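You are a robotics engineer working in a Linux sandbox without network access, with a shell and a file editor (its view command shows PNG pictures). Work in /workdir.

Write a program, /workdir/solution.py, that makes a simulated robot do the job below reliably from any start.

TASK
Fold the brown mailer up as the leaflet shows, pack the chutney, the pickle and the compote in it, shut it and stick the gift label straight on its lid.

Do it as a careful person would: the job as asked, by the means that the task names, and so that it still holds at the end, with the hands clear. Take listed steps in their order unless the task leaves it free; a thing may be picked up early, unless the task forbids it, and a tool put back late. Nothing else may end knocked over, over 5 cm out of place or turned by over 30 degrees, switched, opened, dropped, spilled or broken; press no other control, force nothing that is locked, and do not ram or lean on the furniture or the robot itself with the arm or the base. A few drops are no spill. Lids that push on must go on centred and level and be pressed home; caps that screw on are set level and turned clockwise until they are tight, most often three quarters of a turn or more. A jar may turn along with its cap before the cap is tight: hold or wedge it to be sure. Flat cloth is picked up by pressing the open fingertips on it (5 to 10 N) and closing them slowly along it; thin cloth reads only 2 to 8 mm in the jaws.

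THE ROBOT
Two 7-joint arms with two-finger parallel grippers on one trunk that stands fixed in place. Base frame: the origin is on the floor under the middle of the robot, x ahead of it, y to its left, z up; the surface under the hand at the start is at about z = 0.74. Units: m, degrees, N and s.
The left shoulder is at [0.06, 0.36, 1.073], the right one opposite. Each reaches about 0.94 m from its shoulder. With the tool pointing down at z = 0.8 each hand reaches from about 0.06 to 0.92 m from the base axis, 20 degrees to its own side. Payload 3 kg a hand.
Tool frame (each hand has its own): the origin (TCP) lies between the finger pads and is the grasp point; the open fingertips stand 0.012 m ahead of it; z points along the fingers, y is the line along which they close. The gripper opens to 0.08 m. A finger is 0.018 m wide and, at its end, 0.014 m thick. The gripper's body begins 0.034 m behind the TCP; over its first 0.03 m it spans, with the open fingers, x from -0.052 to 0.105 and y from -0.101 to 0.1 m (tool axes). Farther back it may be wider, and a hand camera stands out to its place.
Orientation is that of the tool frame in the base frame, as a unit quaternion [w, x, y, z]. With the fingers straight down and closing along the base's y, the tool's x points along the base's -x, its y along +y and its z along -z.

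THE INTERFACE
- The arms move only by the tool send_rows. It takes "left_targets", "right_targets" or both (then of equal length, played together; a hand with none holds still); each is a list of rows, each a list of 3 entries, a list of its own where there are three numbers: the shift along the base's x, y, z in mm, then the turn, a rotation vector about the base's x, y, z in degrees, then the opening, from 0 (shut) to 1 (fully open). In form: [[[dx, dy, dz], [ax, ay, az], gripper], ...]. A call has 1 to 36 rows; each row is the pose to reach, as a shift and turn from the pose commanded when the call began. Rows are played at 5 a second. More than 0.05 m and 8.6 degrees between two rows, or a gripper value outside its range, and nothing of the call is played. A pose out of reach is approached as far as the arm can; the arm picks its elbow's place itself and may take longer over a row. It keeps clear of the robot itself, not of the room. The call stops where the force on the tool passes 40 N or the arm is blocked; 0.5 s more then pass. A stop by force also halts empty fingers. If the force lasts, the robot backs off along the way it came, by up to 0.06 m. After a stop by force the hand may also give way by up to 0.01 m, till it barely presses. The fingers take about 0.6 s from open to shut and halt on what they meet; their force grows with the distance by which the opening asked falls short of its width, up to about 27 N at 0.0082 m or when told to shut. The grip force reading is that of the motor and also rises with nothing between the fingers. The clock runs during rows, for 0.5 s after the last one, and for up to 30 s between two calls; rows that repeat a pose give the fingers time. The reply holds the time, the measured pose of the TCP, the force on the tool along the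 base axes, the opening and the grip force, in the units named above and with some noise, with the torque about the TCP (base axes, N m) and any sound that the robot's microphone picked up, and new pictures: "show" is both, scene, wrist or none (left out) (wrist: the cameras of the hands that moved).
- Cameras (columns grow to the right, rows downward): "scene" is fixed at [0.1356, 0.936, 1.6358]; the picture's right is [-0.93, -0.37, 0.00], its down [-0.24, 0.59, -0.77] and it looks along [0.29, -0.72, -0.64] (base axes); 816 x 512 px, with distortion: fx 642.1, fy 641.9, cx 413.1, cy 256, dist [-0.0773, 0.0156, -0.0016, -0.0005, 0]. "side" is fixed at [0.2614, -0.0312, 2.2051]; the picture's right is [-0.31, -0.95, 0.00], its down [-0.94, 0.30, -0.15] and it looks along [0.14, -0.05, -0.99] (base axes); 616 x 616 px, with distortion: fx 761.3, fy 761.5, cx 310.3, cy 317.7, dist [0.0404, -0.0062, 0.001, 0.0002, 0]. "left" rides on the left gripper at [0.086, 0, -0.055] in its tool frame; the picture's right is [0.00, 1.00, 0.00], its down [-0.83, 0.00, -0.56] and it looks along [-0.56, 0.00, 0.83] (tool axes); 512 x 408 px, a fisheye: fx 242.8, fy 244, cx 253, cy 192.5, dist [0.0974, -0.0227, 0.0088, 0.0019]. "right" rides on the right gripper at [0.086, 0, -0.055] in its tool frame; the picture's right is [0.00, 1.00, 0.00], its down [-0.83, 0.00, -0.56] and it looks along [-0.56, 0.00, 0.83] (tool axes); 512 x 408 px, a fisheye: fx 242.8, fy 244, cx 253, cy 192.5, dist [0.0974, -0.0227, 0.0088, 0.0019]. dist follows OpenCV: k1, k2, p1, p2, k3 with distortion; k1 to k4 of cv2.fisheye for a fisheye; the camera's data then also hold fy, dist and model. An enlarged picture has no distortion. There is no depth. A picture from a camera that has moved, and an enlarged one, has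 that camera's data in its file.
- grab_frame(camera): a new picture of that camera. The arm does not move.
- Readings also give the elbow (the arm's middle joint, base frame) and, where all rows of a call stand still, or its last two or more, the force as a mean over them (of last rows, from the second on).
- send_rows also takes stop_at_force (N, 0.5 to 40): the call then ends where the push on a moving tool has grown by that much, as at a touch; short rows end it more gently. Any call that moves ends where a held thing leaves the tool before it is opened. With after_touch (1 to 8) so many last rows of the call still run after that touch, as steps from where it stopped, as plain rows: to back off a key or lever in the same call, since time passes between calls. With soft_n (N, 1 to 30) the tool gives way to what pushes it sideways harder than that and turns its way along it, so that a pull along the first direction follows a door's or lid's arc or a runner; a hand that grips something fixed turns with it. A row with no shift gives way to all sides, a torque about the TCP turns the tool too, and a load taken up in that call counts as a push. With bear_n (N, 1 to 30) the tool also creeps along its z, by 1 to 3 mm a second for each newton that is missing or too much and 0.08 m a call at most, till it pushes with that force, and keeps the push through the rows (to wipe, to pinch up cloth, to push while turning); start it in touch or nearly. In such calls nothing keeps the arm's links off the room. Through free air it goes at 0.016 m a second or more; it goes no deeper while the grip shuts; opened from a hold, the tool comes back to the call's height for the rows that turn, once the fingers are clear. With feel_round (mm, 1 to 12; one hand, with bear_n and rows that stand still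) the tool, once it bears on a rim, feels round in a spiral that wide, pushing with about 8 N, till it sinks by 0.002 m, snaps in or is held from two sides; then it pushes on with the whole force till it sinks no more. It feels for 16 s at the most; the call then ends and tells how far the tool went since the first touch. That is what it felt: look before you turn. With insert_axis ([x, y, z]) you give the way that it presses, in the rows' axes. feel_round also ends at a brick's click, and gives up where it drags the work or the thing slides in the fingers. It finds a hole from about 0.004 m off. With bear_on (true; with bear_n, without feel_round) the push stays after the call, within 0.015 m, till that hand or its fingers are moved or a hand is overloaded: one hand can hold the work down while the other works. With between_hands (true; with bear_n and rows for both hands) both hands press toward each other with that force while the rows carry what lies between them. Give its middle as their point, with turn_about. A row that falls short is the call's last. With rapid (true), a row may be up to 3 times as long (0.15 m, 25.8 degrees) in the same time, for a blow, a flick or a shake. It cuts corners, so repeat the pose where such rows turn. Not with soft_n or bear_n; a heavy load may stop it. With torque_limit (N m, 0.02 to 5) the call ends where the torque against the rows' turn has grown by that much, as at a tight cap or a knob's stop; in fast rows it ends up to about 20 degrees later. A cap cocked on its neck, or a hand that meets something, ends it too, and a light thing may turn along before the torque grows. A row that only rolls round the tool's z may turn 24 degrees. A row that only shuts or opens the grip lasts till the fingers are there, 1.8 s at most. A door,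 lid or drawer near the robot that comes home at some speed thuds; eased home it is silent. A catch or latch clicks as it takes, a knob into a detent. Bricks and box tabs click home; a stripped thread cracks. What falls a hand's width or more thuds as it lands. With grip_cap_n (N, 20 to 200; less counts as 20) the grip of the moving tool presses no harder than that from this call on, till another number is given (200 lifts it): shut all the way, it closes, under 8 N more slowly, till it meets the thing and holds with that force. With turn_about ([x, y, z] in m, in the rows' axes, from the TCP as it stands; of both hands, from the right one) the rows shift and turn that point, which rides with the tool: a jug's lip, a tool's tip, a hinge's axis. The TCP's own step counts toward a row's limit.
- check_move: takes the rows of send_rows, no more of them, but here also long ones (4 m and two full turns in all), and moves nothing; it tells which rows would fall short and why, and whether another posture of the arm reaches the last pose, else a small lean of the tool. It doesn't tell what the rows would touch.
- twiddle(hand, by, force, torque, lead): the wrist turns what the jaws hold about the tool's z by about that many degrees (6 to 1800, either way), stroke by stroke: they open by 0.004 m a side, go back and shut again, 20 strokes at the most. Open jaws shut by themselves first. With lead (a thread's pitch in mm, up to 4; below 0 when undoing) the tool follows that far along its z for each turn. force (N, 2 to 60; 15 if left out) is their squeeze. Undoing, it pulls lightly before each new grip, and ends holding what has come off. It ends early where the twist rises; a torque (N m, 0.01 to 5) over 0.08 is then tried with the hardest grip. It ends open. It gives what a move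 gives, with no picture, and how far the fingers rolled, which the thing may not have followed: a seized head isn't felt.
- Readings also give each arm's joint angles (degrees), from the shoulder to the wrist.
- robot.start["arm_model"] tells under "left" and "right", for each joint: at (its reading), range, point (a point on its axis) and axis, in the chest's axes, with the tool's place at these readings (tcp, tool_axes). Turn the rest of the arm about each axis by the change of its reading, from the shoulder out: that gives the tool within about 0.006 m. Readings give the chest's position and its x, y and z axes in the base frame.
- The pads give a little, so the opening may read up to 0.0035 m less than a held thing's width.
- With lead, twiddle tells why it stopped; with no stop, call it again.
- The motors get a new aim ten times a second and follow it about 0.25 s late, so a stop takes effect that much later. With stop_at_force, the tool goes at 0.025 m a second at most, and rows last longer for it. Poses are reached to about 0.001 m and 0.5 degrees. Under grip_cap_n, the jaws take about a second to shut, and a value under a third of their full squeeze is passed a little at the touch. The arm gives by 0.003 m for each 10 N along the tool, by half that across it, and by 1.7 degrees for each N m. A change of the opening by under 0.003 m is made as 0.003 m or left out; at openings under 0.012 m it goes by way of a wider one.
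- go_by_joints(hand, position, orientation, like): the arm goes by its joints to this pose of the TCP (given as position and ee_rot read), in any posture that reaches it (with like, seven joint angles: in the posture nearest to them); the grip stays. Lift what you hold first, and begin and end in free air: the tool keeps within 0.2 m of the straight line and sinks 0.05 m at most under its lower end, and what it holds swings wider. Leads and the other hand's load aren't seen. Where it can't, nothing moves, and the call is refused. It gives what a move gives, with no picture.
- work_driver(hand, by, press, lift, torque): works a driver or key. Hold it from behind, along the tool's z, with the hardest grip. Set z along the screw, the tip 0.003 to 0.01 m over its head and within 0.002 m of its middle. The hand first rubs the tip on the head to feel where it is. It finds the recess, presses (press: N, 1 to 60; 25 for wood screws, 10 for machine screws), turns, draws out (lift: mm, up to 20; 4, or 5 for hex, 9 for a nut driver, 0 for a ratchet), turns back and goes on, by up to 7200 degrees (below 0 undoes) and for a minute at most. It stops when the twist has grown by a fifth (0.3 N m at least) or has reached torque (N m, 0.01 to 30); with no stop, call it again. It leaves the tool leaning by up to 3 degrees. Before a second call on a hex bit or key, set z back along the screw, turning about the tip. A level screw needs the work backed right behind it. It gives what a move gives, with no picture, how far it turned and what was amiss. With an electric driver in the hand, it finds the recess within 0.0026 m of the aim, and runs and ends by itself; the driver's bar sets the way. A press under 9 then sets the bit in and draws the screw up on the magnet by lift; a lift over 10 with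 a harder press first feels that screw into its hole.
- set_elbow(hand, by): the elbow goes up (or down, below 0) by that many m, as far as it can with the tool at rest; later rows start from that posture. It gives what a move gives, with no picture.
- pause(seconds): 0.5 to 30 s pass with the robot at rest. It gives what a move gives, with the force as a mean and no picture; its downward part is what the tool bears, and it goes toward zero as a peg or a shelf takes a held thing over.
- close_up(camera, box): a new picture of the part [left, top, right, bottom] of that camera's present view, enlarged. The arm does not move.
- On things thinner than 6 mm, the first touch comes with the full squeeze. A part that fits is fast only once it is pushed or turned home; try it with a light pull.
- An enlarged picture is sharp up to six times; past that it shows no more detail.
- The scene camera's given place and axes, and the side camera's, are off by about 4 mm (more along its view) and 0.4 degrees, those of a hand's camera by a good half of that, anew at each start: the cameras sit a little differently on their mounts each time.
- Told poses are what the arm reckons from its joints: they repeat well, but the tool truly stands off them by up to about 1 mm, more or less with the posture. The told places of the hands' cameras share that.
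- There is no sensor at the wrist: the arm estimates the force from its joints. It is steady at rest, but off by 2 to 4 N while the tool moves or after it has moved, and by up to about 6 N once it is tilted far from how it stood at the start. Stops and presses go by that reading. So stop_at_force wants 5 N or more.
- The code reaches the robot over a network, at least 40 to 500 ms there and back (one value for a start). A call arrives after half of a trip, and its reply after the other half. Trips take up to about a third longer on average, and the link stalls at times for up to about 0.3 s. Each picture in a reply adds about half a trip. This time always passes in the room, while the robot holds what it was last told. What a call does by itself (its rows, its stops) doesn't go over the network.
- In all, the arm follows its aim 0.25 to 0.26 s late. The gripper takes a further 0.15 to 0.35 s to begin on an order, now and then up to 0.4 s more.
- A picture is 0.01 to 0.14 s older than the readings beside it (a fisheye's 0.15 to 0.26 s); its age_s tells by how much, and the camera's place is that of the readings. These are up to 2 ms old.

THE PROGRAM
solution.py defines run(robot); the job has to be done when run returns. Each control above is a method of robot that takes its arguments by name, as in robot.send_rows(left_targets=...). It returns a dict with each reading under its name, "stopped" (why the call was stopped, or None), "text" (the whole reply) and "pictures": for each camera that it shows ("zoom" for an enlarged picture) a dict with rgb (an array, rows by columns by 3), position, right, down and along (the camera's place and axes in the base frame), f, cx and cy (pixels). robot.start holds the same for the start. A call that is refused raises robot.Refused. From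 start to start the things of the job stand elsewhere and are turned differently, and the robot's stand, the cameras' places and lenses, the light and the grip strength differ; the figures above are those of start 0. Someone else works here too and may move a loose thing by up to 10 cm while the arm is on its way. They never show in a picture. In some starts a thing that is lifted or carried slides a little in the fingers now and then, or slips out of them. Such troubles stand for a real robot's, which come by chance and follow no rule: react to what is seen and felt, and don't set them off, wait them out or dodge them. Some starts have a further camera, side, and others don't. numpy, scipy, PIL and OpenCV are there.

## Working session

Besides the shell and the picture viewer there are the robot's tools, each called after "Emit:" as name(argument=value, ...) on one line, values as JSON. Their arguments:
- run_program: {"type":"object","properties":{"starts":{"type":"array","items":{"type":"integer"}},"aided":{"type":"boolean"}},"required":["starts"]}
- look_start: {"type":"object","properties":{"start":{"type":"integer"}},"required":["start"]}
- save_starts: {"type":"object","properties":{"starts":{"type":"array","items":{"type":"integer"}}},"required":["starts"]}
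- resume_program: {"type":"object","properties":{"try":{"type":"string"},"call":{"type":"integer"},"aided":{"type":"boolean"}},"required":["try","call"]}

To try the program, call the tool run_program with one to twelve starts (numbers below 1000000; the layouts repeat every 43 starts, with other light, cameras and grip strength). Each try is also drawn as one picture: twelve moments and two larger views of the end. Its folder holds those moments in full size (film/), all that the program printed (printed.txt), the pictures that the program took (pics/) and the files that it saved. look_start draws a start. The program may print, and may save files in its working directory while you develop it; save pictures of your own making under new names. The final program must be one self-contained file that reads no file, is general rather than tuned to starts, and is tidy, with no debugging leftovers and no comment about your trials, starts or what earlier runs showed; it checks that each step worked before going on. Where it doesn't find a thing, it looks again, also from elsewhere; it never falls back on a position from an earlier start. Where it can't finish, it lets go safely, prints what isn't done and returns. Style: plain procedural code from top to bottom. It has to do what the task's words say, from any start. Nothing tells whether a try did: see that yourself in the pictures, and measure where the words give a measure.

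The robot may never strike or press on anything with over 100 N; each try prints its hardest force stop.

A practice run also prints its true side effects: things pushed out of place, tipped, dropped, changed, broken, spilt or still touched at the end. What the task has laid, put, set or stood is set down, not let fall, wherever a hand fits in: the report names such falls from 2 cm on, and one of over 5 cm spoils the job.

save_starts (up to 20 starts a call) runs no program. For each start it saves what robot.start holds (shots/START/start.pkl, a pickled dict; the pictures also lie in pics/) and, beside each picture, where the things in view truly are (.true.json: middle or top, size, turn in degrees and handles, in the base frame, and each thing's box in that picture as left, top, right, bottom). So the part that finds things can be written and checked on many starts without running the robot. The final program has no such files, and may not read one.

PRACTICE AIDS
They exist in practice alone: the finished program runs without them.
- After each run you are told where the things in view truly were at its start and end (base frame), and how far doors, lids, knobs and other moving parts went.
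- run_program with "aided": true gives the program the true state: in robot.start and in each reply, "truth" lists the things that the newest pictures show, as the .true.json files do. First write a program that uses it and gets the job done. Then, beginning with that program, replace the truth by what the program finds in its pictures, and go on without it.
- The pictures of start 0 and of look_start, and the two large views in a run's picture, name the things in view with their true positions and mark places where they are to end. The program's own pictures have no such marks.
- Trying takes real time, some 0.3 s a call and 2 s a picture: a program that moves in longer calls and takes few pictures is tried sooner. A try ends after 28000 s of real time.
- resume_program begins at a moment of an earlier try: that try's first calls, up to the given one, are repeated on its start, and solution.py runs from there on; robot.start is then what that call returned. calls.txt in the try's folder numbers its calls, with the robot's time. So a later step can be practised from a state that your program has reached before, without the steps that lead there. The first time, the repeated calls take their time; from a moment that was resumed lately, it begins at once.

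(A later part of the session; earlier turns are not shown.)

```bash
cd /workdir; cat src/p6_fold.py src/p9_run.py src/dbg.py; cat mk.sh
```

```text
# ---------------------------------------------------------------- folding the tray

def finger_pose(hand, x, y, z, opening, lean=0, finger=1):
    """Put the inner face of the outer (1) or inner (-1) fingertip at a point; y and lean count outward."""
    side = SIDE[hand]
    return pose_at((x, side * y, z), rx(-side * lean) @ DOWN, opening, (0, finger * side * opening / 2, 12))


def underside(angle, length):
    """A point on the underside of a raised flap, outward and upward from its crease."""
    return vec(0, 1.5) + length * along(angle) + 1.5 * along(angle - 90)


def hold_flat(hand, y, lean):
    """Press the blank down with both open fingertips."""
    side = SIDE[hand]
    pose = pose_at((0, side * y, 3), rx(-side * lean) @ rz(-90 * side) @ DOWN, 80)
    hover(hand, pose)
    move(hand, shifted(pose, (0, 0, 7)))
    touch_down(hand, pose, 26)


def lift_flap(hand, x, crease, length, bite):
    """Raise a flat flap by friction: a pad pushes on its edge and carries that up along its arc."""
    def pad(out, up, lean=3.5):
        return finger_pose(hand, x, crease + out, up, 80, lean)

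    hover(hand, pad(length + 8, 7))
    move(hand, pad(length + 8, 7))
    if move(hand, pad(length + 6, 0.2), pad(length - bite, 0.2), speed=25):
        arc = [pad(*((length - bite) * along(angle) + (0, 0.2))) for angle in range(6, 67, 6)]
        move(hand, *arc, pad(*(length * along(66) + 6)), pad(length + 6, length * sin(66), 10))


def bend_flap(hand, x, crease, length, farthest, last_lean, last_opening):
    """Get a finger behind a raised flap and lay the flap over, so that it stays bent."""
    def pad(point, lean=20, opening=80):
        return finger_pose(hand, x, crease + point[0], point[1], opening, lean)

    def over(angle):
        return pad(underside(angle, np.interp(angle, (70, 110), (length - 12, 50))),
                   np.interp(angle, (70, 130), (20, last_lean)), np.interp(angle, (90, 130), (80, last_opening)))

    hover(hand, pad((length + 10, 9)))
    move(hand, pad((length + 10, 9)))
    scoop = [pad(underside(angle, length) - np.interp(angle, (20, 65), (17, 12)) * along(70))
             for angle in np.arange(20, 66, 7.5)]
    if move(hand, *scoop, *map(over, [*range(75, farthest, 10), farthest]), dwell=1):
        move(hand, *map(over, range(farthest - 10, 70, -12)), pad((40, 60)))


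def inspect(hand, x, y, **expected):
    """Look down on the mailer from above a point; the folds named should have come to these angles."""
    hover(hand, finger_pose(hand, x, y, 135, 80, finger=0))
    S['folds'].update(expected)
    observe([hand], *expected)


def crease_flaps(hand):
    """Stand this side's ears up and start its inner wall, while the other hand holds the blank."""
    for name, x, crease, length, enough in ((hand + ' back ear', 92, 105, 62, 80),
                                            (hand + ' front ear', -92, 105, 62, 80),
                                            (hand + ' inner', 0, 184.5, 66, 18)):
        for attempt in range(6):
            press_down(OTHER[hand], 26)
            if S['folds'][name] < 18:
                lift_flap(hand, x, crease, length, 4 + attempt % 3)
                inspect(hand, max(x, -40), crease + 40, **{name: 29})
            else:
                bend_flap(hand, x, crease, length, 178, 12, 30)
                inspect(hand, max(x, -40), crease + 60, **{name: 91})
            if S['folds'][name] > enough:
                break
        else:
            raise RuntimeError(f'the {name} flap could not be creased')


def ear_pose(hand, way, wall, lean, opening, away=0):
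    """Pinch pose on an upright ear of the back (way 1) or front (-1) wall, which is raised by `wall`."""
    out, up = vec(66.5, 1.5) + 50 * along(wall) + 42 * along(wall + 90) + away * along(90 - lean)
    return pose_at((way * out, SIDE[hand] * 105, up), ry(way * lean) @ DOWN, opening, (0, 0, 0))


def raise_wall(hand, name, lean, sweep, keep=False):
    """Pinch the wall's ear and turn with it. Unless told to keep it, ease it back and let go."""
    way, start = (1 if name == 'back' else -1), S['folds'][name]

    def pinch(wall, opening=0, away=0):
        return ear_pose(hand, way, wall, lean - (wall - start), opening, away)

    hover(hand, pinch(start, 40, 35))
    move(hand, pinch(start, 40, 35), pinch(start, 40))
    set_jaws(hand, 0, 4)
    raised = gap(hand) > 1.2 and move(hand, *map(pinch, np.linspace(start, start + sweep, 9)[1:]))
    if raised and keep:
        return True
    if raised:
        move(hand, *map(pinch, np.linspace(start + sweep, 0.565 * (start + sweep) - 6, 5)[1:]))
    set_jaws(hand, 40, 2)
    move(hand, (S[hand][0] - 45 * S[hand][1][:, 2], S[hand][1], 40))
    return False


def crease_front_wall():
    for _ in range(3):
        press_down('left', 26)
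        sweep = 86 - S['folds']['front']
        raise_wall('right', 'front', 0.4 * sweep, sweep)
        inspect('right', -40, 175, front=39)
        if S['folds']['front'] > 32:
            return
    raise RuntimeError('the front wall could not be creased')


def stand_back_wall():
    """Raise the back wall in strokes, as the hand can turn only so far; the last one keeps hold."""
    for _ in range(6):
        press_down('right', 26)
        start = S['folds']['back']
        if start < 22:
            raise_wall('left', 'back', 50 + start / 8, 56)
        elif raise_wall('left', 'back', 56, 95 - start, keep=True):
            S['folds']['back'] = 91
            return
        hover('left', finger_pose('left', 20, 280, 135, 80, finger=0))
        S['folds']['back'] = 0.565 * (start + 52) - 12
        observe(HANDS, 'back', 'lid')
    raise RuntimeError('the back wall could not be raised')


def prong_pose(x, z, opening=55):
    """The right hand's fingers lie across the right ears; (x, z) is the front finger's lower inner edge."""
    return pose_at((x, -105, z), rx(78) @ rz(-90) @ DOWN, opening, (-9.5, -opening / 2, 3))


def front_ear_top(wall):
    """Where a finger lying on the front ear's upper corner touches it."""
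    def edge(part):
        out, up = (64 - 13.5 * part) * along(wall) + (37.5 + 24.5 * part) * along(wall + 90)
        return vec(-66.5 - out, 1.5 + up)

    return edge(0.32) if wall < 61 else edge(0) + (9, 0)


def hold_both_walls():
    """Drag the front wall up by its ear with one finger; the other finger lands on the back ear."""
    inspect('right', -40, 200, front=S['folds']['front'])
    start = S['folds']['front']
    above = prong_pose(*front_ear_top(start) + (0, 25))
    go_by_joints('right', shifted(above, (0, -70, 110)), 10)
    move('right', shifted(above, (0, 0, 30)), above)
    move('right', prong_pose(*front_ear_top(start) - (0, 5.5)), speed=30)
    move('right', *(prong_pose(*front_ear_top(wall) - (0, 5.5)) for wall in np.linspace(start, 90, 9)[1:]), speed=60)
    move('right', prong_pose(*front_ear_top(90) + (5, -6.5), 47), dwell=3)
    set_jaws('left', 40)
    rise('left', 70)
    inspect('left', -20, 270, front=91, back=91)
    if min(S['folds']['front'], S['folds']['back']) < 85:
        raise RuntimeError('the front and back walls do not stay up')


def side_wall_point(outer, inner, length):
    """A point on the inner wall, given the directions of the outer and the inner wall."""
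    return (vec(108.5, 1.5) + 69 * along(outer) + 7 * along(outer + 0.13 * (inner - outer))
            + length * along(inner))


def raise_side_wall(hand):
    """Pinch the upright inner wall and carry it up, which creases the outer wall."""
    def pinch(outer, opening=0):
        lean = np.interp(outer, (0, 40), (4, -10))
        return finger_pose(hand, 0, *side_wall_point(outer, 90 - lean, 44), opening, lean, 0)

    hover(hand, pinch(0, 50))
    move(hand, pinch(0, 50))
    set_jaws(hand, 0, 4)
    if gap(hand) > 1.2:
        move(hand, *map(pinch, [*np.linspace(0, 88, 8)[1:], 75, 60, 45]))
    set_jaws(hand, 50, 2)


def roll_in(hand):
    """With one finger behind the inner wall and one on the ridge, roll the wall over the ears."""
    def behind(outer, inner, length):
        return side_wall_point(outer, inner, length) + 1.5 * along(inner - 90)

    def claw(outer, inner, length):
        point = behind(outer, inner, length)
        span = vec(108.5, 0) + underside(outer, 73) - point
        lean = max(0, np.degrees(np.arcsin(10 / np.linalg.norm(span)) - np.arctan2(span[1], span[0])))
        return finger_pose(hand, 0, *point, span @ along(-lean), lean, -1)

    ready = finger_pose(hand, 0, 195, 100, 66, 40, -1)
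    hover(hand, ready)
    return (move(hand, ready, *(finger_pose(hand, 0, *behind(44, inner, 50), 66, 40, -1)
                                for inner in (100, 115, 130, 146)), claw(48, 148, 48), dwell=2)
            and move(hand, claw(65, 158, 48), claw(80, 170, 48), claw(88, 185, 48))
            and move(hand, claw(90, 205, 46), claw(90, 225, 46), claw(90, 243, 50), speed=60))


def latch(hand):
    """Press the ridge down with the palm while a finger keeps the tabs over their slots."""
    def astride(y, z, opening):
        return finger_pose(hand, 0, y, z, opening, finger=0)

    move(hand, astride(100, 34, 22), astride(102, 34, 18), astride(104, 34, 14), speed=15, dwell=3)
    move(hand, astride(105, 34, 60), dwell=2)
    move(hand, astride(121, 33, 60), astride(121, 24, 56), speed=25)
    move(hand, *(astride(121, 23, opening) for opening in (50, 45, 40, 36, 32)))
    for opening in (28, 24, 20, 16):
        move(hand, astride(121, 22, opening), dwell=2)
        if S['last'][hand + '_grasp_force'] > 6:
            break
    clicks = 0
    for y, z, speed in ((120, 17, 20), (119, 8, 40)):
        pressed = move(hand, astride(y, z, opening), speed=speed, dwell=1)
        clicks += S['heard'].count('click')
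        if clicks > 1 or not pressed:
            break
    move(hand, astride(tip_of(hand)[1] * SIDE[hand], 31, 44), dwell=2)
    rise(hand, 80)
    return clicks > 1


def fold_side(hand):
    outer, ridge, inner = (hand + ' ' + name for name in ('outer', 'ridge', 'inner'))
    bend_flap(hand, 0, 184.5, 66, 150, 25, 80)
    inspect(hand, -20, 270, **{inner: 72})
    raise_side_wall(hand)
    inspect(hand, -20, 270, **{outer: 40, inner: 55})
    if not (roll_in(hand) and latch(hand)):
        raise RuntimeError(f'the {hand} wall did not latch')
    S['locked'] += [outer, ridge, inner, hand + ' front ear', hand + ' back ear', 'front', 'back']
    S['folds'].update(dict.fromkeys(S['locked'], 90))


def hold_left_ridge():
    def palm(y, z):
        return pose_at((0, y, z), rx(-12) @ DOWN, 80, (0, -30, -35))

    hover('left', palm(107, 82), 150)
    move('left', palm(107, 82))
    move('left', palm(114, 76), speed=25)
    touch_down('left', palm(114, 72), 14)


def crease_blank():
    for hand, y, lean in (('left', 215, 12), ('right', 160, 18)):
        hover(hand, finger_pose(hand, 0, 200, 135, 80, finger=0))
        hold_flat(OTHER[hand], y, lean)
        observe([hand])
        crease_flaps(hand)
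    crease_front_wall()


def stand_walls():
    hover('left', finger_pose('left', 0, 200, 135, 80, finger=0))
    hold_flat('right', 160, 18)
    observe(['left'])
    stand_back_wall()
    hold_both_walls()


def fold_left():
    fold_side('left')
    move('right', shifted(S['right'], (0, 0, 15), 60), shifted(S['right'], (0, -70, 130), 60))
    go_by_joints('right', finger_pose('right', -20, 270, 170, 80, finger=0))
    observe(['right'])


def fold_right():
    hold_left_ridge()
    observe(['right'])
    fold_side('right')
    inspect('left', -20, 270)


STEPS = [survey, make_room, crease_blank, stand_walls, fold_left, fold_right]


def run(robot):
    start_up(robot)
    for step in STEPS:
        step()

# ================================================================ DEV ONLY
import pickle, json, glob, time as _time
np.set_printoptions(precision=1, suppress=True, linewidth=220)
D={'n':0,'truth':{}}
_command=command
def command(name,**k):
    r=_command(name,**k); D['n']+=1
    if 'truth' in r:
        t=r['truth']; t=t['things'] if isinstance(t,dict) else t; D['truth']={x['name']:x for x in t}
    if name in('send_rows','go_by_joints','pause'):
        for l in r['text'].split('\n'):
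            if l.startswith('heard'): print('  SOUND',D['n'],l)
            if 'out of reach' in l: print('  SHORT',D['n'],l[:160])
        if r['stopped']: print('  STOP',D['n'],r['stopped'][:100])
    return r
_make_view=make_view
def make_view(hand,picture):
    v=_make_view(hand,picture); v['n']=D['n']
    pickle.dump({'hand':hand,'pic':picture,'truth':D['truth'],'S':{k:S[k] for k in('place','folds','mount','white')}},open(f"view{D['n']:03d}{hand[0]}.pkl",'wb'))
    return v
TN={'back':'back wall','front':'front wall','lid':'lid','tuck':'tuck flap'}
for _h in HANDS: TN.update({_h+' back ear':_h+' back ear',_h+' front ear':_h+' front ear',_h+' outer':_h+' outer wall',_h+' ridge':_h+' wall top',_h+' inner':_h+' inner wall',_h+' wing':_h+' lid wing'})
def tfolds(): return {k:D['truth']['brown mailer '+n]['now'] for k,n in TN.items() if 'brown mailer '+n in D['truth']}
def tplace():
    t=D['truth']; A=[];B=[]
    piv={'':(0,0),' back wall':(66.5,0),' front wall':(-66.5,0),' left outer wall':(0,108.4),' right outer wall':(0,-108.4)}
    flat={' lid':(135.4,0),' tuck flap':(265.2,0),' left wall top':(0,177.4),' right wall top':(0,-177.4),' left inner wall':(0,184.2),' right inner wall':(0,-184.2),' left back ear':(101.7,105),' right back ear':(101.7,-105),' left front ear':(-101.7,105),' right front ear':(-101.7,-105),' left lid wing':(198.7,97),' right lid wing':(198.7,-97)}
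    for n,p in {**piv,**flat}.items():
        x=t.get('brown mailer'+n)
        if x is None: continue
        q=x.get('pivot',x['centre'])
        if n in flat and q[2]>0.7425: continue
        A.append(p); B.append(np.array(q[:2])*1000)
    m=t.get('brown mailer')
    if len(A)<2 and not m: return None
    A=np.array(A,float); B=np.array(B); a=A-A.mean(0); b=B-B.mean(0); sn=(a[:,0]*b[:,1]-a[:,1]*b[:,0]).sum(); cs=(a*b).sum()
    if m: sn+=3000*sin(m['yaw']+90); cs+=3000*cos(m['yaw']+90)
    yaw=np.degrees(np.arctan2(sn,cs))
    return np.r_[B.mean(0)-rz(yaw)[:2,:2]@A.mean(0),yaw]
def ab(n): return ''.join(w[0] for w in n.split()) if ' ' in n else n[0].upper()
def elbows(): return [round(swivel(h,arm_chain(h,S['last'][h+'_joint angles'])[2])) for h in HANDS]
def note(tag,*more):
    tp=tplace(); tf=tfolds()
    fs=' '.join(f"{ab(k)}={v:.0f}"+(f"/{tf[k]:.0f}" if k in tf and abs(tf[k]-v)>1.5 else '') for k,v in S['folds'].items() if (abs(v)>1.5 and abs(v-90.5)>2.5) or abs(tf.get(k,v)-v)>2.5)
    print(f"[{D['n']} {S['last']['time_s']:.0f}s] {tag}",*more,'|',S['place'] if tp is None else S['place']-tp,fs,'| F',force('left').round(),force('right').round(),'sw',elbows())
import builtins, copy, traceback, functools
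LOG=open("log.txt","w") if "OFFLINE" not in globals() else None
def print(*a,**k): builtins.print(*a,**k,file=LOG,flush=True)
def traced(name,extra=lambda r:''):
    f=globals()[name]
    def g(*a,**k):
        r=f(*a,**k); note(name,*[x for x in a if isinstance(x,(str,list,tuple))][:3],extra(r)); return r
    g.__name__=name; globals()[name]=g
_fit=fit_mailer
def fit_mailer(*a,**k):
    r=_fit(*a,**k)
    if r[4]<0.8: print('   fit',r[3],round(r[4],2),r[0])
    return r
for _n in ('pick_jar','set_jar_down','slide_blank','hold_flat','lift_flap','bend_flap','raise_wall','hold_both_walls','raise_side_wall','roll_in','latch','hold_left_ridge','go_by_joints','choose_workplace'): traced(_n,lambda r:'' if r is None else r)
traced('observe',lambda r:'%d %.2f'%S['fit'])
for _n in globals().get('TRACE',()): traced(_n)
_mb=move_both
def move_both(paths,**k):
    r=_mb(paths,**k)
    if D.get('verbose') or not r:
        tf=tfolds(); print('    mv',D['n'],*[f"{h[0]}{tip_of(h)} g{gap(h):.1f} F{force(h).round()}" for h in paths],' '.join(f'{ab(k)}={v:.0f}' for k,v in tf.items() if abs(v)>1.5 and abs(v-90.5)>2.5))
    return r
def run(robot):
    first=0
    if robot.start['time_s']>0:
        best=(1e9,)
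        for f in sorted(glob.glob('/workdir/runs/*/stage*.pkl')):
            d=pickle.load(open(f,'rb')); l=d['S']['last']
            e=abs(l['time_s']-robot.start['time_s'])*.3+sum(1000*np.linalg.norm(np.subtract(l[h+'_position'],robot.start[h+'_position'])) for h in HANDS)
            if e<=best[0]: best=(e,f,d)
        builtins.print('resume',best[:2]); S.update(best[2]['S'],robot=robot,last=robot.start); first=best[2]['i']; D['n']=best[2]['n']
    else: start_up(robot)
    try:
        for i,step in list(enumerate(STEPS))[first:]:
            pickle.dump({'i':i,'n':D['n'],'S':{k:({a:b for a,b in v.items() if a!='pictures'} if k=='last' else v) for k,v in S.items() if k!='robot'}},open(f'stage{i}.pkl','wb'))
            print('== STAGE',i,step.__name__,'after call',D['n']); step()
        builtins.print('DONE')
    except Exception as e:
        print(traceback.format_exc()); builtins.print('FAILED in',step.__name__,repr(e)[:200])
    for c in ('scene','side'):
        try: cv2.imwrite(f'end_{c}.png',command('grab_frame',camera=c)['pictures'][c]['rgb'][:,:,::-1])
        except Exception: pass
    note('end')
#!/bin/bash
# mk.sh [x_name]: dev build (with dbg);  mk.sh final: the clean program
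cd /workdir/src
if [ "$1" = final ]; then cat p[0-9]*.py > ../solution.py; else cat p[0-9]*.py dbg.py ${1:+$1.py} > ../solution.py; fi
python3 -m py_compile ../solution.py && wc -l ../solution.py
```

```bash
cd /workdir; for s in 20 16 41; do echo "=== $s"; cut -c1-230 runs/071_start$s/log.txt | grep -v '^  File\|^    [a-z]*[ (].*)$' | tail -45; done
```

```text
=== 20
[170 255s] observe ['right'] right inner 361 1.01 | [-0.3 -0.  -0.2] li=25 rbe=118 rfe=118/91 ri=23 | F [-1.  1. 25.] [ 1. -0.  2.] sw [26, 0]
[177 270s] raise_wall right front False | [-2.1  0.2 -0.5] F=0/39 li=25 rbe=118 rfe=118/90 ri=23 | F [ 1.  0. 24.] [-0.  0. -0.] sw [26, 2]
[180 273s] observe ['right'] front 386 1.01 | [-0.8 -0.4 -0.1] F=40 li=24 rbe=118 rfe=118/90 ri=24 | F [ 1. -0. 24.] [-1.  0.  1.] sw [26, 0]
== STAGE 3 stand_walls after call 180
[185 284s] hold_flat right  | [-0.5 -0.4 -0.2] F=40 li=24 rbe=118/91 rfe=118/90 ri=24 | F [ 3. -1. -2.] [-6. -4. 26.] sw [12, 13]
[187 285s] observe ['left'] 334 0.94 | [-0.3 -0.  -0.1] F=40 li=26 rbe=118/91 rfe=118/90 ri=24 | F [ 3. -1. -2.] [-6. -4. 25.] sw [12, 13]
[195 299s] raise_wall left back False | [ 0.7 -0.7 -0.7] B=0/17 F=40 li=26 rbe=118/91 rfe=118/89 ri=24 | F [ 1. -2. -0.] [-5. -3. 25.] sw [-26, 13]
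[199 303s] observe ('left', 'right') back lid 280 0.89 | [-1.   0.4 -0.4] B=13/17 F=40 L=6 li=25 rbe=118/91 rfe=118/89 ri=24 | F [ 1. -3.  0.] [-4. -2. 25.] sw [16, 13]
[206 318s] raise_wall left back False | [ 0.5 -0.4 -0.9] B=13/24 F=40 L=6/-0 li=25 rbe=118/91 rfe=118/89 ri=24 | F [-0. -2. -1.] [-5. -2. 25.] sw [31, 14]
[210 322s] observe ('left', 'right') back lid 276 0.95 | [-0.9  0.2 -0.3] B=21/24 F=40 L=5 li=25 rbe=118/91 rfe=118/89 ri=24 | F [ 1. -2. -2.] [-5. -2. 24.] sw [18, 14]
[217 338s] raise_wall left back False | [ 0.9 -0.3 -0.9] B=21/27 F=40 L=5/-0 li=25 rbe=118/91 rfe=118/89 ri=24 | F [ 2. -2. -2.] [-2. -0. 23.] sw [33, 14]
[221 341s] observe ('left', 'right') back lid 266 0.90 | [-0.6  0.5 -0.3] B=25/27 F=40 L=4 li=25 rbe=118/91 rfe=118/89 ri=24 | F [ 2. -3. -1.] [-3.  1. 24.] sw [19, 14]
[226 352s] raise_wall left back True | [-0.3  0.2 -0.6] B=25 F=40 L=4 li=25 rbe=118/91 rfe=118/89 ri=24 | F [ 8. -5. 11.] [-3.  0. 27.] sw [12, 14]
[229 357s] observe ['right'] front 213 1.00 | [-1.4 -0.5 -0. ] F=39 L=4 li=25 rbe=118 rfe=118/89 ri=24 | F [ 5. -3. 12.] [ 1. -1.  2.] sw [12, 1]
[230 361s] go_by_joints right (array([359.1,  17.2, 959.2]), array([[-0. ,  1. , -0. ],
       [ 0.2,  0. ,  1. ],
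       [ 1. ,  0. , -0.2]]), 55)  | [-1.2 -0.4  0. ] F=39 L=4/-0 li=25 rbe=118 rfe=118 ri=24 | F [ 4. -2. 12.] [ 1. -0.  2.] sw [12, 10]
  SHORT 237 left hand out of reach, approached as far as the arm can: row 2 (row 2: the arm would meet the robot's body; short by 0.043 m and 4.0 degrees)
    mv 237 l[ 26.1 105.8 135.6] g49.8 F[ 1. -3. -3.] ri=23 rw=-4
[239 376s] observe ['left'] front back 169 0.86 | [ 0.9 -0.3 -0.2] F=117 L=3/-1 lfe=92/89 li=25 rbe=118/92 rfe=118/90 ri=24 rw=0/-4 | F [ 1. -3. -3.] [ 1. -1. 20.] sw [51, 35]
[239 376s] hold_both_walls  | [ 0.9 -0.3 -0.2] F=117 L=3/-1 lfe=92/89 li=25 rbe=118/92 rfe=118/90 ri=24 rw=0/-4 | F [ 1. -3. -3.] [ 1. -1. 20.] sw [51, 35]
== STAGE 4 fold_left after call 239
  SHORT 240 left hand out of reach, approached as far as the arm can: row 2 (row 2: the arm would meet the robot's body; short by 0.031 m and 6.0 degrees)
    mv 240 l[ 22.  105.2 135.8] g79.8 F[ 1. -3. -3.] ri=23 rw=-4
  SHORT 241 left hand out of reach, approached as far as the arm can: row 1 (row 1: the arm would meet the robot's body; short by 0.027 m and 4.0 degrees)
    mv 241 l[ 22.2 105.5 135. ] g79.8 F[ 0. -3. -3.] ri=23 rw=-4
  SHORT 242 left hand out of reach, approached as far as the arm can: row 1 (row 1: the arm would meet the robot's body; short by 0.026 m and 4.0 degrees)
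    mv 242 l[ 22.2 105.5 135. ] g79.8 F[ 0. -3. -3.] ri=23 rw=-4
[242 379s] bend_flap left  | [ 0.9 -0.3 -0.2] F=117 L=3/-1 lfe=92/89 li=25 rbe=118/92 rfe=118/90 ri=24 rw=0/-4 | F [ 0. -3. -3.] [ 1. -1. 20.] sw [51, 35]
  SHORT 243 left hand out of reach, approached as far as the arm can: row 2 (row 2: the arm would meet the robot's body; short by 0.042 m and 4.0 degrees)
    mv 243 l[ 22.2 105.5 135. ] g79.8 F[ 0. -3. -3.] ri=23 rw=-4
[245 381s] observe ['left'] left inner 179 0.89 | [ 1.1 -0.4 -0.2] F=117 L=3/-1 lfe=92/89 li=25 rbe=118/92 rfe=118/90 ri=24 rw=0/-4 | F [ 0. -3. -3.] [ 1. -0. 20.] sw [51, 35]
  SHORT 246 left hand out of reach, approached as far as the arm can: row 2 (row 2: the arm would meet the robot's body; short by 0.042 m and 7.0 degrees)
    mv 246 l[ 21.9 105.5 135.2] g64.8 F[ 0. -3. -3.] ri=23 rw=-4
[249 388s] raise_side_wall left  | [ 0.9 -0.3 -0.2] F=117 L=3 lfe=92/89 li=25 rbe=118/92 rfe=118/90 ri=24 rw=0/-4 | F [-0. -1. -1.] [ 1. -0. 21.] sw [53, 35]
[252 391s] observe ['left'] left outer left inner 209 1.00 | [-0.3  0.  -0.1] F=118/90 L=3/-1 li=23 rbe=118/92 rfe=118/90 ri=24 rw=0/-4 | F [-0. -2. -3.] [ 1. -0. 20.] sw [55, 35]
[257 404s] roll_in left True | [-0.3  0.1 -0.2] F=118 L=3 lfe=92/89 li=23 rbe=118/93 rfe=118/91 ri=24 rw=0/-4 | F [ 1. -2. -0.] [ 1.  0. 21.] sw [4, 35]
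[269 421s] latch left False | [-0.2  0.1 -0.2] F=118 L=3 lbe=90/79 lfe=92/80 li=23 rbe=118/93 rfe=118/91 ri=24 rw=0/-4 | F [ 1. -2. -1.] [ 2.  2. 19.] sw [-5, 35]
Traceback (most recent call last):
RuntimeError: the left wall did not latch

[271 421s] end | [-0.2  0.1 -0.2] F=118 L=3 lbe=90/79 lfe=92/80 li=23 rbe=118/93 rfe=118/91 ri=24 rw=0/-4 | F [ 1. -2. -1.] [ 2.  2. 19.] sw [-5, 35]
=== 16
[123 159s] lift_flap left  | [-0.4  1.6  0.5] li=0/24 | F [-2. -1.  2.] [-4. -3. 28.] sw [-3, -11]
[126 162s] observe ['left'] left inner 351 1.03 | [0.3 0.1 0.3] li=24 | F [-0.  0.  1.] [-4. -2. 28.] sw [0, -10]
[131 173s] hold_flat left  | [ 0.9 -0.1  0.4] li=24 | F [-5.  2. 28.] [ 1. -0.  3.] sw [0, 1]
[133 174s] observe ['right'] 319 1.01 | [ 0.4 -0.7  0.3] li=24 | F [-5.  2. 28.] [ 1. -0.  3.] sw [0, 1]
[137 183s] lift_flap right  | [-0.5 -1.1  0.1] li=24 rbe=0/28 | F [-6.  2. 29.] [ 0. -1.  2.] sw [0, 2]
[140 186s] observe ['right'] right back ear 250 0.98 | [ 0.9 -1.5  0.4] li=24 rbe=28 | F [-6.  2. 28.] [-1.  1.  2.] sw [0, 0]
[144 196s] bend_flap right  | [ 0.8 -1.4  0.5] li=24 rbe=28/91 | F [-5.  2. 27.] [-1. -0.  2.] sw [0, 3]
[147 199s] observe ['right'] right back ear 245 1.03 | [ 0.6 -1.3  0.5] li=24 | F [-5.  2. 28.] [-1. -1.  1.] sw [0, 0]
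[152 209s] lift_flap right  | [ 0.7 -1.3  0.6] li=24 rfe=0/27 | F [-5.  3. 28.] [-1.  1.  0.] sw [0, -44]
[156 214s] observe ['right'] right front ear 360 1.01 | [ 0.4 -0.1  0.3] li=23 rfe=26 | F [-5.  2. 30.] [0. 1. 3.] sw [0, -8]
  SHORT 157 right hand out of reach, approached as far as the arm can: row 4 (row 4: joint 4 at its end (1 is at the shoulder); short by 0.012 m and 5.0 degrees)
    mv 157 r[ -79.3 -141.5  128.6] g79.5 F[-0. -1.  1.] li=24 rfe=27
[161 226s] bend_flap right  | [ 0.3 -0.   0.3] li=23 rfe=26/91 | F [-5.  2. 28.] [-3.  1.  1.] sw [0, -28]
  SHORT 162 right hand out of reach, approached as far as the arm can: row 2 (row 2: joint 4 at its end (1 is at the shoulder); short by 0.021 m and 0.0 degrees)
    mv 162 r[ -90.3 -106.9  114.4] g79.9 F[-1.  2.  2.] li=24
[165 229s] observe ['right'] right front ear 353 1.01 | [1.  0.  0.3] li=23 | F [-4.  1. 29.] [-1.  1.  0.] sw [0, -44]
[170 239s] lift_flap right  | [ 0.9 -0.6  0.3] li=23 ri=0/25 | F [-4.  1. 29.] [-1.  1.  2.] sw [0, 5]
[174 244s] observe ['right'] right inner 354 1.01 | [-0.1 -1.2  0.4] li=23 ri=25 | F [-4.  1. 29.] [-1.  1.  3.] sw [0, -7]
  SHORT 175 right hand out of reach, approached as far as the arm can: row 3 (row 3: joint 4 at its end (1 is at the shoulder); short by 0.011 m and 2.0 degrees)
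    mv 175 r[ -43.7 -183.5  132.7] g64.0 F[-1.  0.  3.] li=24 ri=25
  SHORT 177 right hand out of reach, approached as far as the arm can: row 1 (row 1: joint 4 at its end (1 is at the shoulder); short by 0.025 m and 4.0 degrees)
    mv 177 r[ -44.6 -180.5  130.8] g40.0 F[-0. -1.  3.] li=24 ri=25
  SHORT 180 right hand out of reach, approached as far as the arm can: row 1 (row 1: joint 4 at its end (1 is at the shoulder); short by 0.017 m and 0.0 degrees)
    mv 180 r[ -44.8 -180.9  136. ] g40.0 F[1. 1. 2.] li=24 ri=25
[180 253s] raise_wall right front False | [-0.  -1.2  0.4] li=23 ri=25 | F [-4.  2. 28.] [1. 1. 2.] sw [0, -72]
[184 257s] observe ['right'] front 372 1.02 | [ 0.3 -0.6  0.3] li=23 ri=25 | F [-4.  2. 28.] [ 0. -1.  1.] sw [0, -14]
  SHORT 185 right hand out of reach, approached as far as the arm can: row 3 (row 3: joint 4 at its end (1 is at the shoulder); short by 0.019 m and 6.0 degrees)
    mv 185 r[ -60.8 -158.5  133.3] g64.0 F[-0. -0.  4.] li=24 ri=25
  SHORT 187 right hand out of reach, approached as far as the arm can: row 1 (row 1: joint 4 at its end (1 is at the shoulder); short by 0.027 m and 6.0 degrees)
    mv 187 r[ -62. -157.  132.] g40.0 F[-1. -0.  2.] li=24 ri=25
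[190 266s] raise_wall right front False | [ 0.3 -0.5  0.3] li=23 ri=25 | F [-4.  2. 29.] [1. 0. 2.] sw [0, -93]
[194 271s] observe ['right'] front 366 1.03 | [ 0.1 -0.4  0.3] li=23 ri=25 | F [-3.  2. 28.] [-0. -1.  2.] sw [0, -12]
  SHORT 195 right hand out of reach, approached as far as the arm can: row 3 (row 3: joint 4 at its end (1 is at the shoulder); short by 0.019 m and 6.0 degrees)
    mv 195 r[ -60.7 -159.1  133.2] g64.0 F[ 0. -1.  3.] li=24 ri=25
  SHORT 197 right hand out of reach, approached as far as the arm can: row 1 (row 1: joint 4 at its end (1 is at the shoulder); short by 0.028 m and 6.0 degrees)
    mv 197 r[ -61.6 -158.3  132.6] g40.0 F[-4.  2.  3.] li=24 ri=25
[200 279s] raise_wall right front False | [ 0.1 -0.4  0.3] li=23 ri=25 | F [-3.  2. 28.] [-0. -1.  2.] sw [0, -94]
[204 284s] observe ['right'] front 365 1.01 | [ 0.2 -0.3  0.3] li=23 ri=25 | F [-3.  2. 28.] [0. 2. 2.] sw [0, -13]
Traceback (most recent call last):
RuntimeError: the front wall could not be creased

[206 284s] end | [ 0.2 -0.3  0.3] li=23 ri=25 | F [-3.  2. 28.] [0. 2. 2.] sw [0, -13]
=== 41
  SHORT 210 left hand out of reach, approached as far as the arm can: row 1 (row 1: the arm is stretched; short by 0.015 m and 1.0 degrees)
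    mv 210 l[127.1 112.6 122.2] g39.9 F[-3.  1. -2.] F=38 ri=22
  SHORT 213 left hand out of reach, approached as far as the arm can: row 1 (row 1: the arm is stretched; short by 0.022 m and 0.0 degrees)
    mv 213 l[127.2 113.2 122.1] g39.9 F[-2.  1. -2.] F=38 ri=22
[213 357s] raise_wall left back False | [-1.3  0.3 -0.6] F=39 lbe=94/92 li=25 rbe=95/92 rfe=99/89 ri=22 | F [-2.  1. -2.] [-6.  0. 28.] sw [-163, -22]
[217 361s] observe ('left', 'right') back lid 425 0.96 | [-1.1  0.3 -0.6] F=39 lbe=94 li=25 rbe=95/92 rfe=99/89 ri=22 | F [-1.  0. -1.] [-7.  0. 28.] sw [2, -23]
  SHORT 218 left hand out of reach, approached as far as the arm can: row 8 (row 8: the arm is stretched; short by 0.011 m and 2.0 degrees)
    mv 218 l[127.7 113.1 132.7] g39.9 F[-2.  1. -1.] F=38 ri=22
  SHORT 219 left hand out of reach, approached as far as the arm can: row 1 (row 1: the arm is stretched; short by 0.017 m and 1.0 degrees)
    mv 219 l[127.6 113.  124.8] g39.9 F[-2.  1. -2.] F=38 ri=22
  SHORT 222 left hand out of reach, approached as far as the arm can: row 1 (row 1: the arm is stretched; short by 0.022 m and 0.0 degrees)
    mv 222 l[127.4 113.9 125.7] g39.9 F[-2.  1. -2.] F=38 ri=22
[222 371s] raise_wall left back False | [-1.1  0.2 -0.6] F=39 lbe=94/92 li=25 rbe=95/92 rfe=99/89 ri=22 | F [-2.  1. -2.] [-6.  0. 28.] sw [-163, -23]
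[226 376s] observe ('left', 'right') back lid 413 0.95 | [-1.1  0.3 -0.5] F=38 lbe=94 li=25 rbe=95/92 rfe=99/89 ri=22 | F [-1. -0.  0.] [-6.  0. 28.] sw [2, -23]
  SHORT 227 left hand out of reach, approached as far as the arm can: row 8 (row 8: the arm is stretched; short by 0.012 m and 2.0 degrees)
    mv 227 l[127.7 113.1 131.6] g39.6 F[-4.  1. -1.] F=38 ri=22
  SHORT 229 left hand out of reach, approached as far as the arm can: row 1 (row 1: the arm is stretched; short by 0.017 m and 1.0 degrees)
    mv 229 l[126.6 112.7 123.4] g39.6 F[-2.  0. -2.] F=38 ri=22
  SHORT 232 left hand out of reach, approached as far as the arm can: row 1 (row 1: the arm is stretched; short by 0.022 m and 0.0 degrees)
    mv 232 l[127.1 113.8 124.1] g39.9 F[-2.  0. -2.] F=38 ri=22
[232 388s] raise_wall left back False | [-1.1  0.2 -0.6] F=38 lbe=94/92 li=25 rbe=95/92 rfe=99/89 ri=22 | F [-2.  0. -2.] [-7.  0. 28.] sw [-164, -23]
[236 392s] observe ('left', 'right') back lid 420 0.95 | [-1.1  0.4 -0.6] F=38 lbe=94 li=25 rbe=94/92 rfe=99/89 ri=22 | F [-1.  0.  1.] [-6. -1. 28.] sw [2, -23]
  SHORT 237 left hand out of reach, approached as far as the arm can: row 8 (row 8: the arm is stretched; short by 0.011 m and 2.0 degrees)
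    mv 237 l[127.6 112.6 132.1] g39.9 F[-3.  1. -2.] F=38 ri=22
  SHORT 238 left hand out of reach, approached as far as the arm can: row 1 (row 1: the arm is stretched; short by 0.017 m and 1.0 degrees)
    mv 238 l[127.3 113.1 124.1] g39.9 F[-2.  1. -3.] F=38 ri=22
  SHORT 241 left hand out of reach, approached as far as the arm can: row 1 (row 1: the arm is stretched; short by 0.022 m and 0.0 degrees)
    mv 241 l[127.2 113.2 125. ] g39.9 F[-2.  1. -3.] F=38 ri=22
[241 402s] raise_wall left back False | [-1.1  0.3 -0.6] F=38 lbe=94/92 li=25 rbe=94/92 rfe=99/89 ri=22 | F [-2.  1. -3.] [-6.  0. 27.] sw [18, -23]
[245 406s] observe ('left', 'right') back lid 409 0.94 | [-1.1  0.3 -0.6] F=38 lbe=93 li=25 rbe=93/92 rfe=99/89 ri=22 | F [-1. -0. -0.] [-6.  0. 28.] sw [2, -23]
  SHORT 246 left hand out of reach, approached as far as the arm can: row 8 (row 8: the arm is stretched; short by 0.011 m and 2.0 degrees)
    mv 246 l[128.3 113.5 131.8] g39.9 F[-3.  1. -2.] F=38 ri=22
  SHORT 247 left hand out of reach, approached as far as the arm can: row 1 (row 1: the arm is stretched; short by 0.017 m and 1.0 degrees)
    mv 247 l[126.9 112.8 124.3] g39.9 F[-2.  0. -2.] F=38 ri=22
  SHORT 250 left hand out of reach, approached as far as the arm can: row 1 (row 1: the arm is stretched; short by 0.021 m and 0.0 degrees)
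    mv 250 l[127.5 114.1 126.7] g39.9 F[-2.  1. -2.] F=38 ri=22
[250 417s] raise_wall left back False | [-1.1  0.3 -0.7] F=38 lbe=93/92 li=25 rbe=93/92 rfe=99/89 ri=22 | F [-2.  1. -2.] [-7.  0. 28.] sw [18, -23]
[254 421s] observe ('left', 'right') back lid 413 0.93 | [-1.   0.6 -0.6] F=38 lbe=93 li=25 rfe=99/89 ri=22 | F [-1. -1. -1.] [-6.  1. 28.] sw [2, -23]
Traceback (most recent call last):
RuntimeError: the back wall could not be raised

[256 421s] end | [-1.   0.6 -0.6] F=38 lbe=93 li=25 rfe=99/89 ri=22 | F [-1. -1. -1.] [-6.  1. 28.] sw [2, -23]
```

```bash
cd /workdir; cat src/p4_place.py src/p5_clear.py src/p2b_things.py
```

```text
# ---------------------------------------------------------------- surveying the table

MAP_CENTRE, MAP_HALF, MAP_CELL = (600, 0), 850, 5
SURVEY = ((430, 200, 15), (450, 350, 20), (570, 280, 0),  # x, y and tilt of the hands; the first three always
          (520, 170, 15), (500, 430, 15), (640, 380, 5), (640, 180, 10))


def agreed(sightings, count):
    """The `count` places that most sightings agree on, each seen at least twice."""
    places = []
    while sightings and len(places) < count:
        groups = [[other for other in sightings if np.linalg.norm(other[:2] - one[:2]) < 16] for one in sightings]
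        group = max(groups[::-1], key=len)
        if len(group) < 2:
            break
        places.append(np.median(group, 0))
        sightings = [one for one in sightings if np.linalg.norm(one[:2] - places[-1][:2]) > 40]
    return places


def view_from(x, y, tilt):
    move_both({hand: [(vec(x, side * y, TABLE + 340), ry(tilt) @ DOWN, 80)] for hand, side in SIDE.items()},
              speed=220)
    return look(*HANDS)


def calibrate_cameras():
    """Look at the flat blank with the hands turned two ways, which shows how their cameras sit."""
    for _ in range(3):
        x, y, _ = S['place']
        views = []
        for height, yaw in ((280, 0), (280, 90), (140, 90), (140, 0)):
            move_both({hand: [(vec(max(x, 430), y + side * 165, TABLE + height), rz(-side * yaw) @ DOWN, 80)]
                       for hand, side in SIDE.items()}, speed=220)
            views += look(*HANDS)
        S['place'] = search_mailer(views[-2:], 120, 45)
        S['place'], _, S['mount'], _, share = fit_mailer(views, {}, calibrate=True)
        if share > 0.85:
            return views
        S['mount'] = {hand: np.zeros(6) for hand in HANDS}
    raise RuntimeError('the mailer is not found')


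def survey():
    """Find the mailer, the jars and the label, and map the free part of the table."""
    views = [make_view(hand, S['last']['pictures'][hand]) for hand in HANDS]
    views += [view for spot in SURVEY[:3] for view in view_from(*spot)]
    S['place'] = search_mailer(views, 320, 90)
    close_views = calibrate_cameras()
    for further in SURVEY[3:] + (None,):
        jars = agreed([jar for view in views for jar in find_jars(view)], 3)
        label = agreed([label for label in map(find_label, views) if label is not None], 1)
        if len(jars) == 3 and label:
            break
        if further is None:
            raise RuntimeError('a jar or the label is not found')
        views += view_from(*further)
    S['jars'] = dict(zip(('compote', 'chutney', 'pickle'), sorted(jars, key=lambda jar: jar[2])))
    S['label'] = label[0]
    map_table(views + close_views)


def map_cells(points):
    """Column and row in the table's map."""
    return (points[..., 1::-1] - MAP_CENTRE[::-1] + MAP_HALF) / MAP_CELL


def map_table(views):
    """Maps of the distance to what stands fixed on the table, and of the distance from its edge."""
    grid = plan_grid(MAP_CENTRE, MAP_HALF, MAP_CELL)
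    bare = np.zeros(grid.shape[:2], np.uint8)
    for view in views:
        places = pixels(view, grid)
        lit = sample(view['rgb'], places)[..., 2] > 0.25 * view['white'][2]
        bare |= (sample(view['kind'], places) < -0.5) & lit & (places[..., 1] < 245)  # clear of the fingers
    patches = cv2.findContours(cv2.morphologyEx(bare, cv2.MORPH_OPEN, disc(8)), cv2.RETR_EXTERNAL,
                               cv2.CHAIN_APPROX_SIMPLE)[0]
    corners = np.vstack([patch for patch in patches if cv2.contourArea(patch) * MAP_CELL ** 2 > 200 ** 2])
    top = cv2.fillPoly(bare * 0, [cv2.convexHull(corners)], 1)
    blank = map_cells(to_world(MARK_POINT))
    loose = cv2.dilate(fill_panels(bare.shape, [blank]), disc(1))
    for jar in S['jars'].values():
        cv2.circle(loose, map_cells(jar).round().astype(int), 9, 1, -1)
    fixed = cv2.morphologyEx(top & (1 - (bare | loose)), cv2.MORPH_OPEN, disc(4))
    feeder = to_world([(x, y, 0) for x, y in mirrored([(-57, 40), (-34, 60), (86, 60)])], S['label'])
    cv2.fillPoly(fixed, [map_cells(feeder).round().astype(np.int32)], 1)
    S['clearance'] = cv2.distanceTransform(1 - fixed, cv2.DIST_L2, 5) * MAP_CELL
    S['inland'] = (cv2.distanceTransform(top, cv2.DIST_L2, 5)
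                   - cv2.distanceTransform(1 - top, cv2.DIST_L2, 5)) * MAP_CELL


def shortfall(name, points, wanted):
    """By how much each row of world points fails to keep the wanted distance in this map."""
    return np.maximum(wanted - sample(S[name], map_cells(points)), 0).max(-1)


def rectangle(x_low, x_high, y_low, y_high):
    return [(x, y, 0) for x in np.linspace(x_low, x_high, 12) for y in np.linspace(y_low, y_high, 12)]


def placing_trouble(places):
    """How far the flat blank at these places comes too near an obstacle or hangs over the table's edge."""
    return (shortfall('clearance', np.array([to_world(MARK_POINT[::3], place) for place in places]), 20)
            + shortfall('inland', np.array([to_world(rectangle(-67, 67, -177, 177), place) for place in places]), 15))


def choose_workplace():
    """A place square to the robot with room for both hands round the blank and for the jars on its left."""
    places = np.array([(x, y, 0) for x in range(380, 541, 10) for y in range(-150, 281, 10)], float)
    hands = rectangle(-140, 110, -400, 345) + rectangle(-200, 145, -260, 260) + rectangle(145, 250, 0, 220)
    trouble = (placing_trouble(places) + shortfall('clearance', np.array([to_world(hands, p) for p in places]), 15)
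               + shortfall('inland', np.array([to_world([(200, 320, 0)], place) for place in places]), 45))
    return places[np.argmin(trouble + ((places[:, 0] - 470) / 35) ** 2 + (places[:, 1] / 150) ** 2)]


def plan_slide(goal):
    """Places by which the blank slides to the goal without brushing anything."""
    def route(via):
        return np.vstack([np.linspace(S['place'], via, 7), np.linspace(via, goal, 7)[1:]])

    def cost(places):
        return placing_trouble(places).sum() + 0.1 * np.linalg.norm(np.diff(places, axis=0) * (1, 1, 3), axis=1).sum()

    return min((route((S['place'] + goal) / 2 + (x, y, (goal - S['place'])[2] * part))
                for x in (0, -30, 30, -60) for y in (0, -50, 50) for part in (0, -0.5, 0.5)), key=cost)


def in_the_way(points, route):
    """Whether jars at these points would hinder the blank on its route or the left hand at the route's end."""
    x, y, _ = to_box(points, route[-1]).T
    swept = np.vstack([to_world(MARK_POINT[::4], place) for place in route])
    near = np.array([np.linalg.norm(swept - point, axis=1).min() < 55 for point in points])
    return near | (y < 385) & (x < 145) | (y < 295) & (x < 310)


def parking_spot(name, route):
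    spots = to_world([(x, y, 0) for x in range(-40, 400, 15) for y in range(300, 560, 15)], route[-1])
    others = np.array([jar[:2] for other, jar in S['jars'].items() if other != name])
    crowding = np.maximum(90 - np.linalg.norm(spots[:, None, :2] - others, axis=2).min(1), 0)
    trouble = (100 * in_the_way(spots, route) + crowding + shortfall('clearance', spots[:, None], 80)
               + shortfall('inland', spots[:, None], 55))
    return spots[np.argmin(10 * trouble + np.linalg.norm(spots - to_world((120, 330, 0), route[-1]), axis=1))]


# ---------------------------------------------------------------- making room

GRIP_HEIGHT = 30  # of the fingertips over a jar's foot


def jar_pose(place, height, yaw, opening):
    return vec(*place[:2], TABLE + height + 12), rz(yaw) @ DOWN, opening


def holds_jar():
    return abs(gap('left') - 2 * JAR_RADIUS) < 6


def spot_jars():
    """Update the jars' places from the left hand's camera; gives the names of those seen."""
    seen = find_jars(look('left')[0], S['left'][0], 240, 1)
    pairs = sorted((np.linalg.norm((jar - known) / (70, 70, 6)), name, number)
                   for name, known in S['jars'].items() for number, jar in enumerate(seen))
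    matched = {}
    for distance, name, number in pairs:
        if distance < 3.5 and name not in matched and number not in matched.values():
            matched[name] = number
            S['jars'][name] = vec(*seen[number][:2], S['jars'][name][2])
    return matched


def grip_yaw(name, place):
    """The hand's yaw, near the box's, that keeps the open fingers clear of the other jars."""
    def room(yaw):
        fingers = [place[:2] + along(yaw + 90) * reach for reach in (-47, 47)]
        return min([np.linalg.norm(finger - jar[:2]) for finger in fingers
                    for other, jar in S['jars'].items() if other != name] + [52]) - 0.03 * abs(yaw)

    return max(range(-75, 76, 15), key=room)


def pick_jar(name):
    """Take a jar by its sides with the left hand and lift it a little; gives the hand's yaw."""
    for shift in ((0, 0), (0, 0), (-70, 0), (0, 90), (70, 0), (0, 0), (0, -40), (0, 0)):
        aim = S['jars'][name][:2]
        yaw = grip_yaw(name, aim)
        hover('left', jar_pose(aim + shift, 130, yaw, 80))
        if name not in spot_jars() or np.linalg.norm(S['jars'][name][:2] - aim - shift) > 20:
            continue
        place = S['jars'][name]
        if move('left', jar_pose(place, 70, yaw, 80), jar_pose(place, GRIP_HEIGHT, yaw, 80), speed=100):
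            set_jaws('left', 0)
            if holds_jar() and rise('left', 15) and holds_jar():
                return yaw
        set_jaws('left', 80)
    raise RuntimeError(f'the {name} could not be picked up')


def set_jar_down(place, floor, yaw, opening):
    """Lower the held jar till it stands, and let go; False if it was lost before."""
    move('left', jar_pose(place, floor + GRIP_HEIGHT + 12, yaw, 0), speed=100)
    move('left', jar_pose(place, floor + GRIP_HEIGHT - 1, yaw, 0), speed=20)
    held = holds_jar()
    set_jaws('left', opening)
    return held


def park_jar(name, route):
    for _ in range(3):
        pick_jar(name)
        spot = parking_spot(name, route)
        yaw = grip_yaw(name, spot)
        hover('left', jar_pose(spot, 90, yaw, 0), 100)
        if not holds_jar():
            S['jars'][name][:2] = measured('left')[0][:2]
            continue
        S['jars'][name][:2] = spot[:2]
        if set_jar_down(spot, 0, yaw, 80):
            return
    raise RuntimeError(f'the {name} could not be moved aside')


def slide_blank(route):
    """Press a fingertip on each side wall and slide the blank along the route."""
    def tips(height):
        return {hand: [pose_at((0, side * 150, height))] for hand, side in SIDE.items()}

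    move_both(tips(8))
    S['unloaded'] = {hand: force(hand)[2] for hand in HANDS}
    move_both(tips(0), speed=15)
    for hand in HANDS:
        press_down(hand, 12)
    held = {hand: (to_box(S[hand][0]), rz(-S['place'][2]) @ S[hand][1]) for hand in HANDS}
    move_both({hand: [(to_world(point, place), rz(place[2]) @ rotation, 0) for place in route[1:]]
               for hand, (point, rotation) in held.items()}, speed=45)
    S['place'] = vec(*(measured('left')[0] + measured('right')[0])[:2] / 2, route[-1][2])


def view_blank():
    for poses in ({hand: [shifted(S[hand], (0, 0, max(TABLE + 150 - S[hand][0][2], 0)))] for hand in HANDS},
                  {hand: [pose_at((0, side * 150, 150))] for hand, side in SIDE.items()}):
        move_both(poses, speed=220)
    observe(HANDS)


def make_room():
    """Move the jars that are in the way, then slide the blank to where both hands can work on it."""
    goal = choose_workplace()
    for _ in range(8):
        route = plan_slide(goal)
        hindering = [name for name, jar in S['jars'].items() if in_the_way(vec(*jar[:2], TABLE)[None], route)[0]]
        if hindering:
            hover('right', (vec(450, -330, TABLE + 220), DOWN, 80))
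            for name in hindering:
                park_jar(name, route)
        expected = S['place']
        view_blank()
        if np.linalg.norm(S['place'] - expected) > 15:
            continue
        if (abs(S['place'] - goal) < (10, 12, 2.5)).all():
            return
        slide_blank(plan_slide(goal))
        view_blank()
    raise RuntimeError('the mailer could not be slid to a free place')


# ---------------------------------------------------------------- seeing the other things

JARS = ('chutney', 'pickle', 'compote')
JAR_HEIGHT, JAR_RADIUS = 45, 26
LABEL_HEIGHT, LABEL_LENGTH, LABEL_WIDTH = 75, 114, 76


def disc(radius):
    return cv2.getStructuringElement(cv2.MORPH_ELLIPSE, (2 * int(radius) + 1,) * 2)


def white_patches(view, grid, cell, area):
    """White outlines of about this area on a level grid, and the grid's log colours as shares of white."""
    red, green, blue = np.log(sample(view['rgb'], pixels(view, grid), 4) / view['white']).transpose(2, 0, 1)
    whiteness = cv2.morphologyEx(np.minimum(red + 0.1, 2 * blue - red), cv2.MORPH_CLOSE, disc(3 / cell))
    outlines = [outline for level in (-0.5, -0.7, -0.3, -0.9, -0.1, -1.1) for outline in
                cv2.findContours((whiteness > level).astype(np.uint8), cv2.RETR_LIST, cv2.CHAIN_APPROX_NONE)[0]
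                if abs(cv2.contourArea(outline) * cell ** 2 / area - 1) < 0.4]
    return outlines, red, green, blue


def find_jars(view, centre=(600, 100), half=600, cell=2, height=JAR_HEIGHT):
    """(x, y, hue) of each jar top: a white disc in a coloured ring. Hue 0 is red, 60 yellow."""
    grid = plan_grid(centre, half, cell) + (0, 0, height)
    outlines, red, green, blue = white_patches(view, grid, cell, 1050)
    directions = along(np.arange(0, 360, 10)).T / cell
    jars = []
    for outline in outlines:
        middle, axes, _ = cv2.fitEllipse(outline)
        place = grid[0, 0, :2] + vec(*middle[::-1]) * cell
        if min(axes) < 0.85 * max(axes) or any(np.linalg.norm(jar[:2] - place) < JAR_RADIUS for jar in jars):
            continue
        if (sample(red - blue, (middle + directions * 22)[None]) > 0.4).mean() > 0.7:
            r, g, b = (np.median(np.exp(sample(colour, (middle + directions * 20)[None])))
                       for colour in (red, green, blue))
            jars.append(vec(*place, np.degrees(np.arctan2(3 ** 0.5 * (g - b), 2 * r - g - b))))
    return jars


def find_label(view, centre=(600, -100), half=600, cell=2, height=LABEL_HEIGHT):
    """(x, y, yaw) of a white rectangle of the label's size on a darker ground, or None."""
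    grid = plan_grid(centre, half, cell) + (0, 0, height)
    outlines, _, _, blue = white_patches(view, grid, cell, LABEL_LENGTH * LABEL_WIDTH)
    for outline in outlines:
        body = cv2.morphologyEx(cv2.fillPoly(np.zeros(blue.shape, np.uint8), [outline], 1), cv2.MORPH_OPEN,
                                disc(12 / cell))
        if not body.any():
            continue
        (column, row), sides, angle = cv2.minAreaRect(cv2.findNonZero(body))
        around = cv2.dilate(body, disc(14 / cell)) > cv2.dilate(body, disc(6 / cell))
        if (abs(np.sort(sides) * cell - (LABEL_WIDTH, LABEL_LENGTH)).max() < 9
                and np.median(blue[body > 0]) - np.median(blue[around]) > 0.6):
            yaw = (-angle + (90 if sides[0] > sides[1] else 0) + 90) % 180 - 90
            return vec(*(grid[0, 0, :2] + vec(row, column) * cell), yaw)
    return None
```

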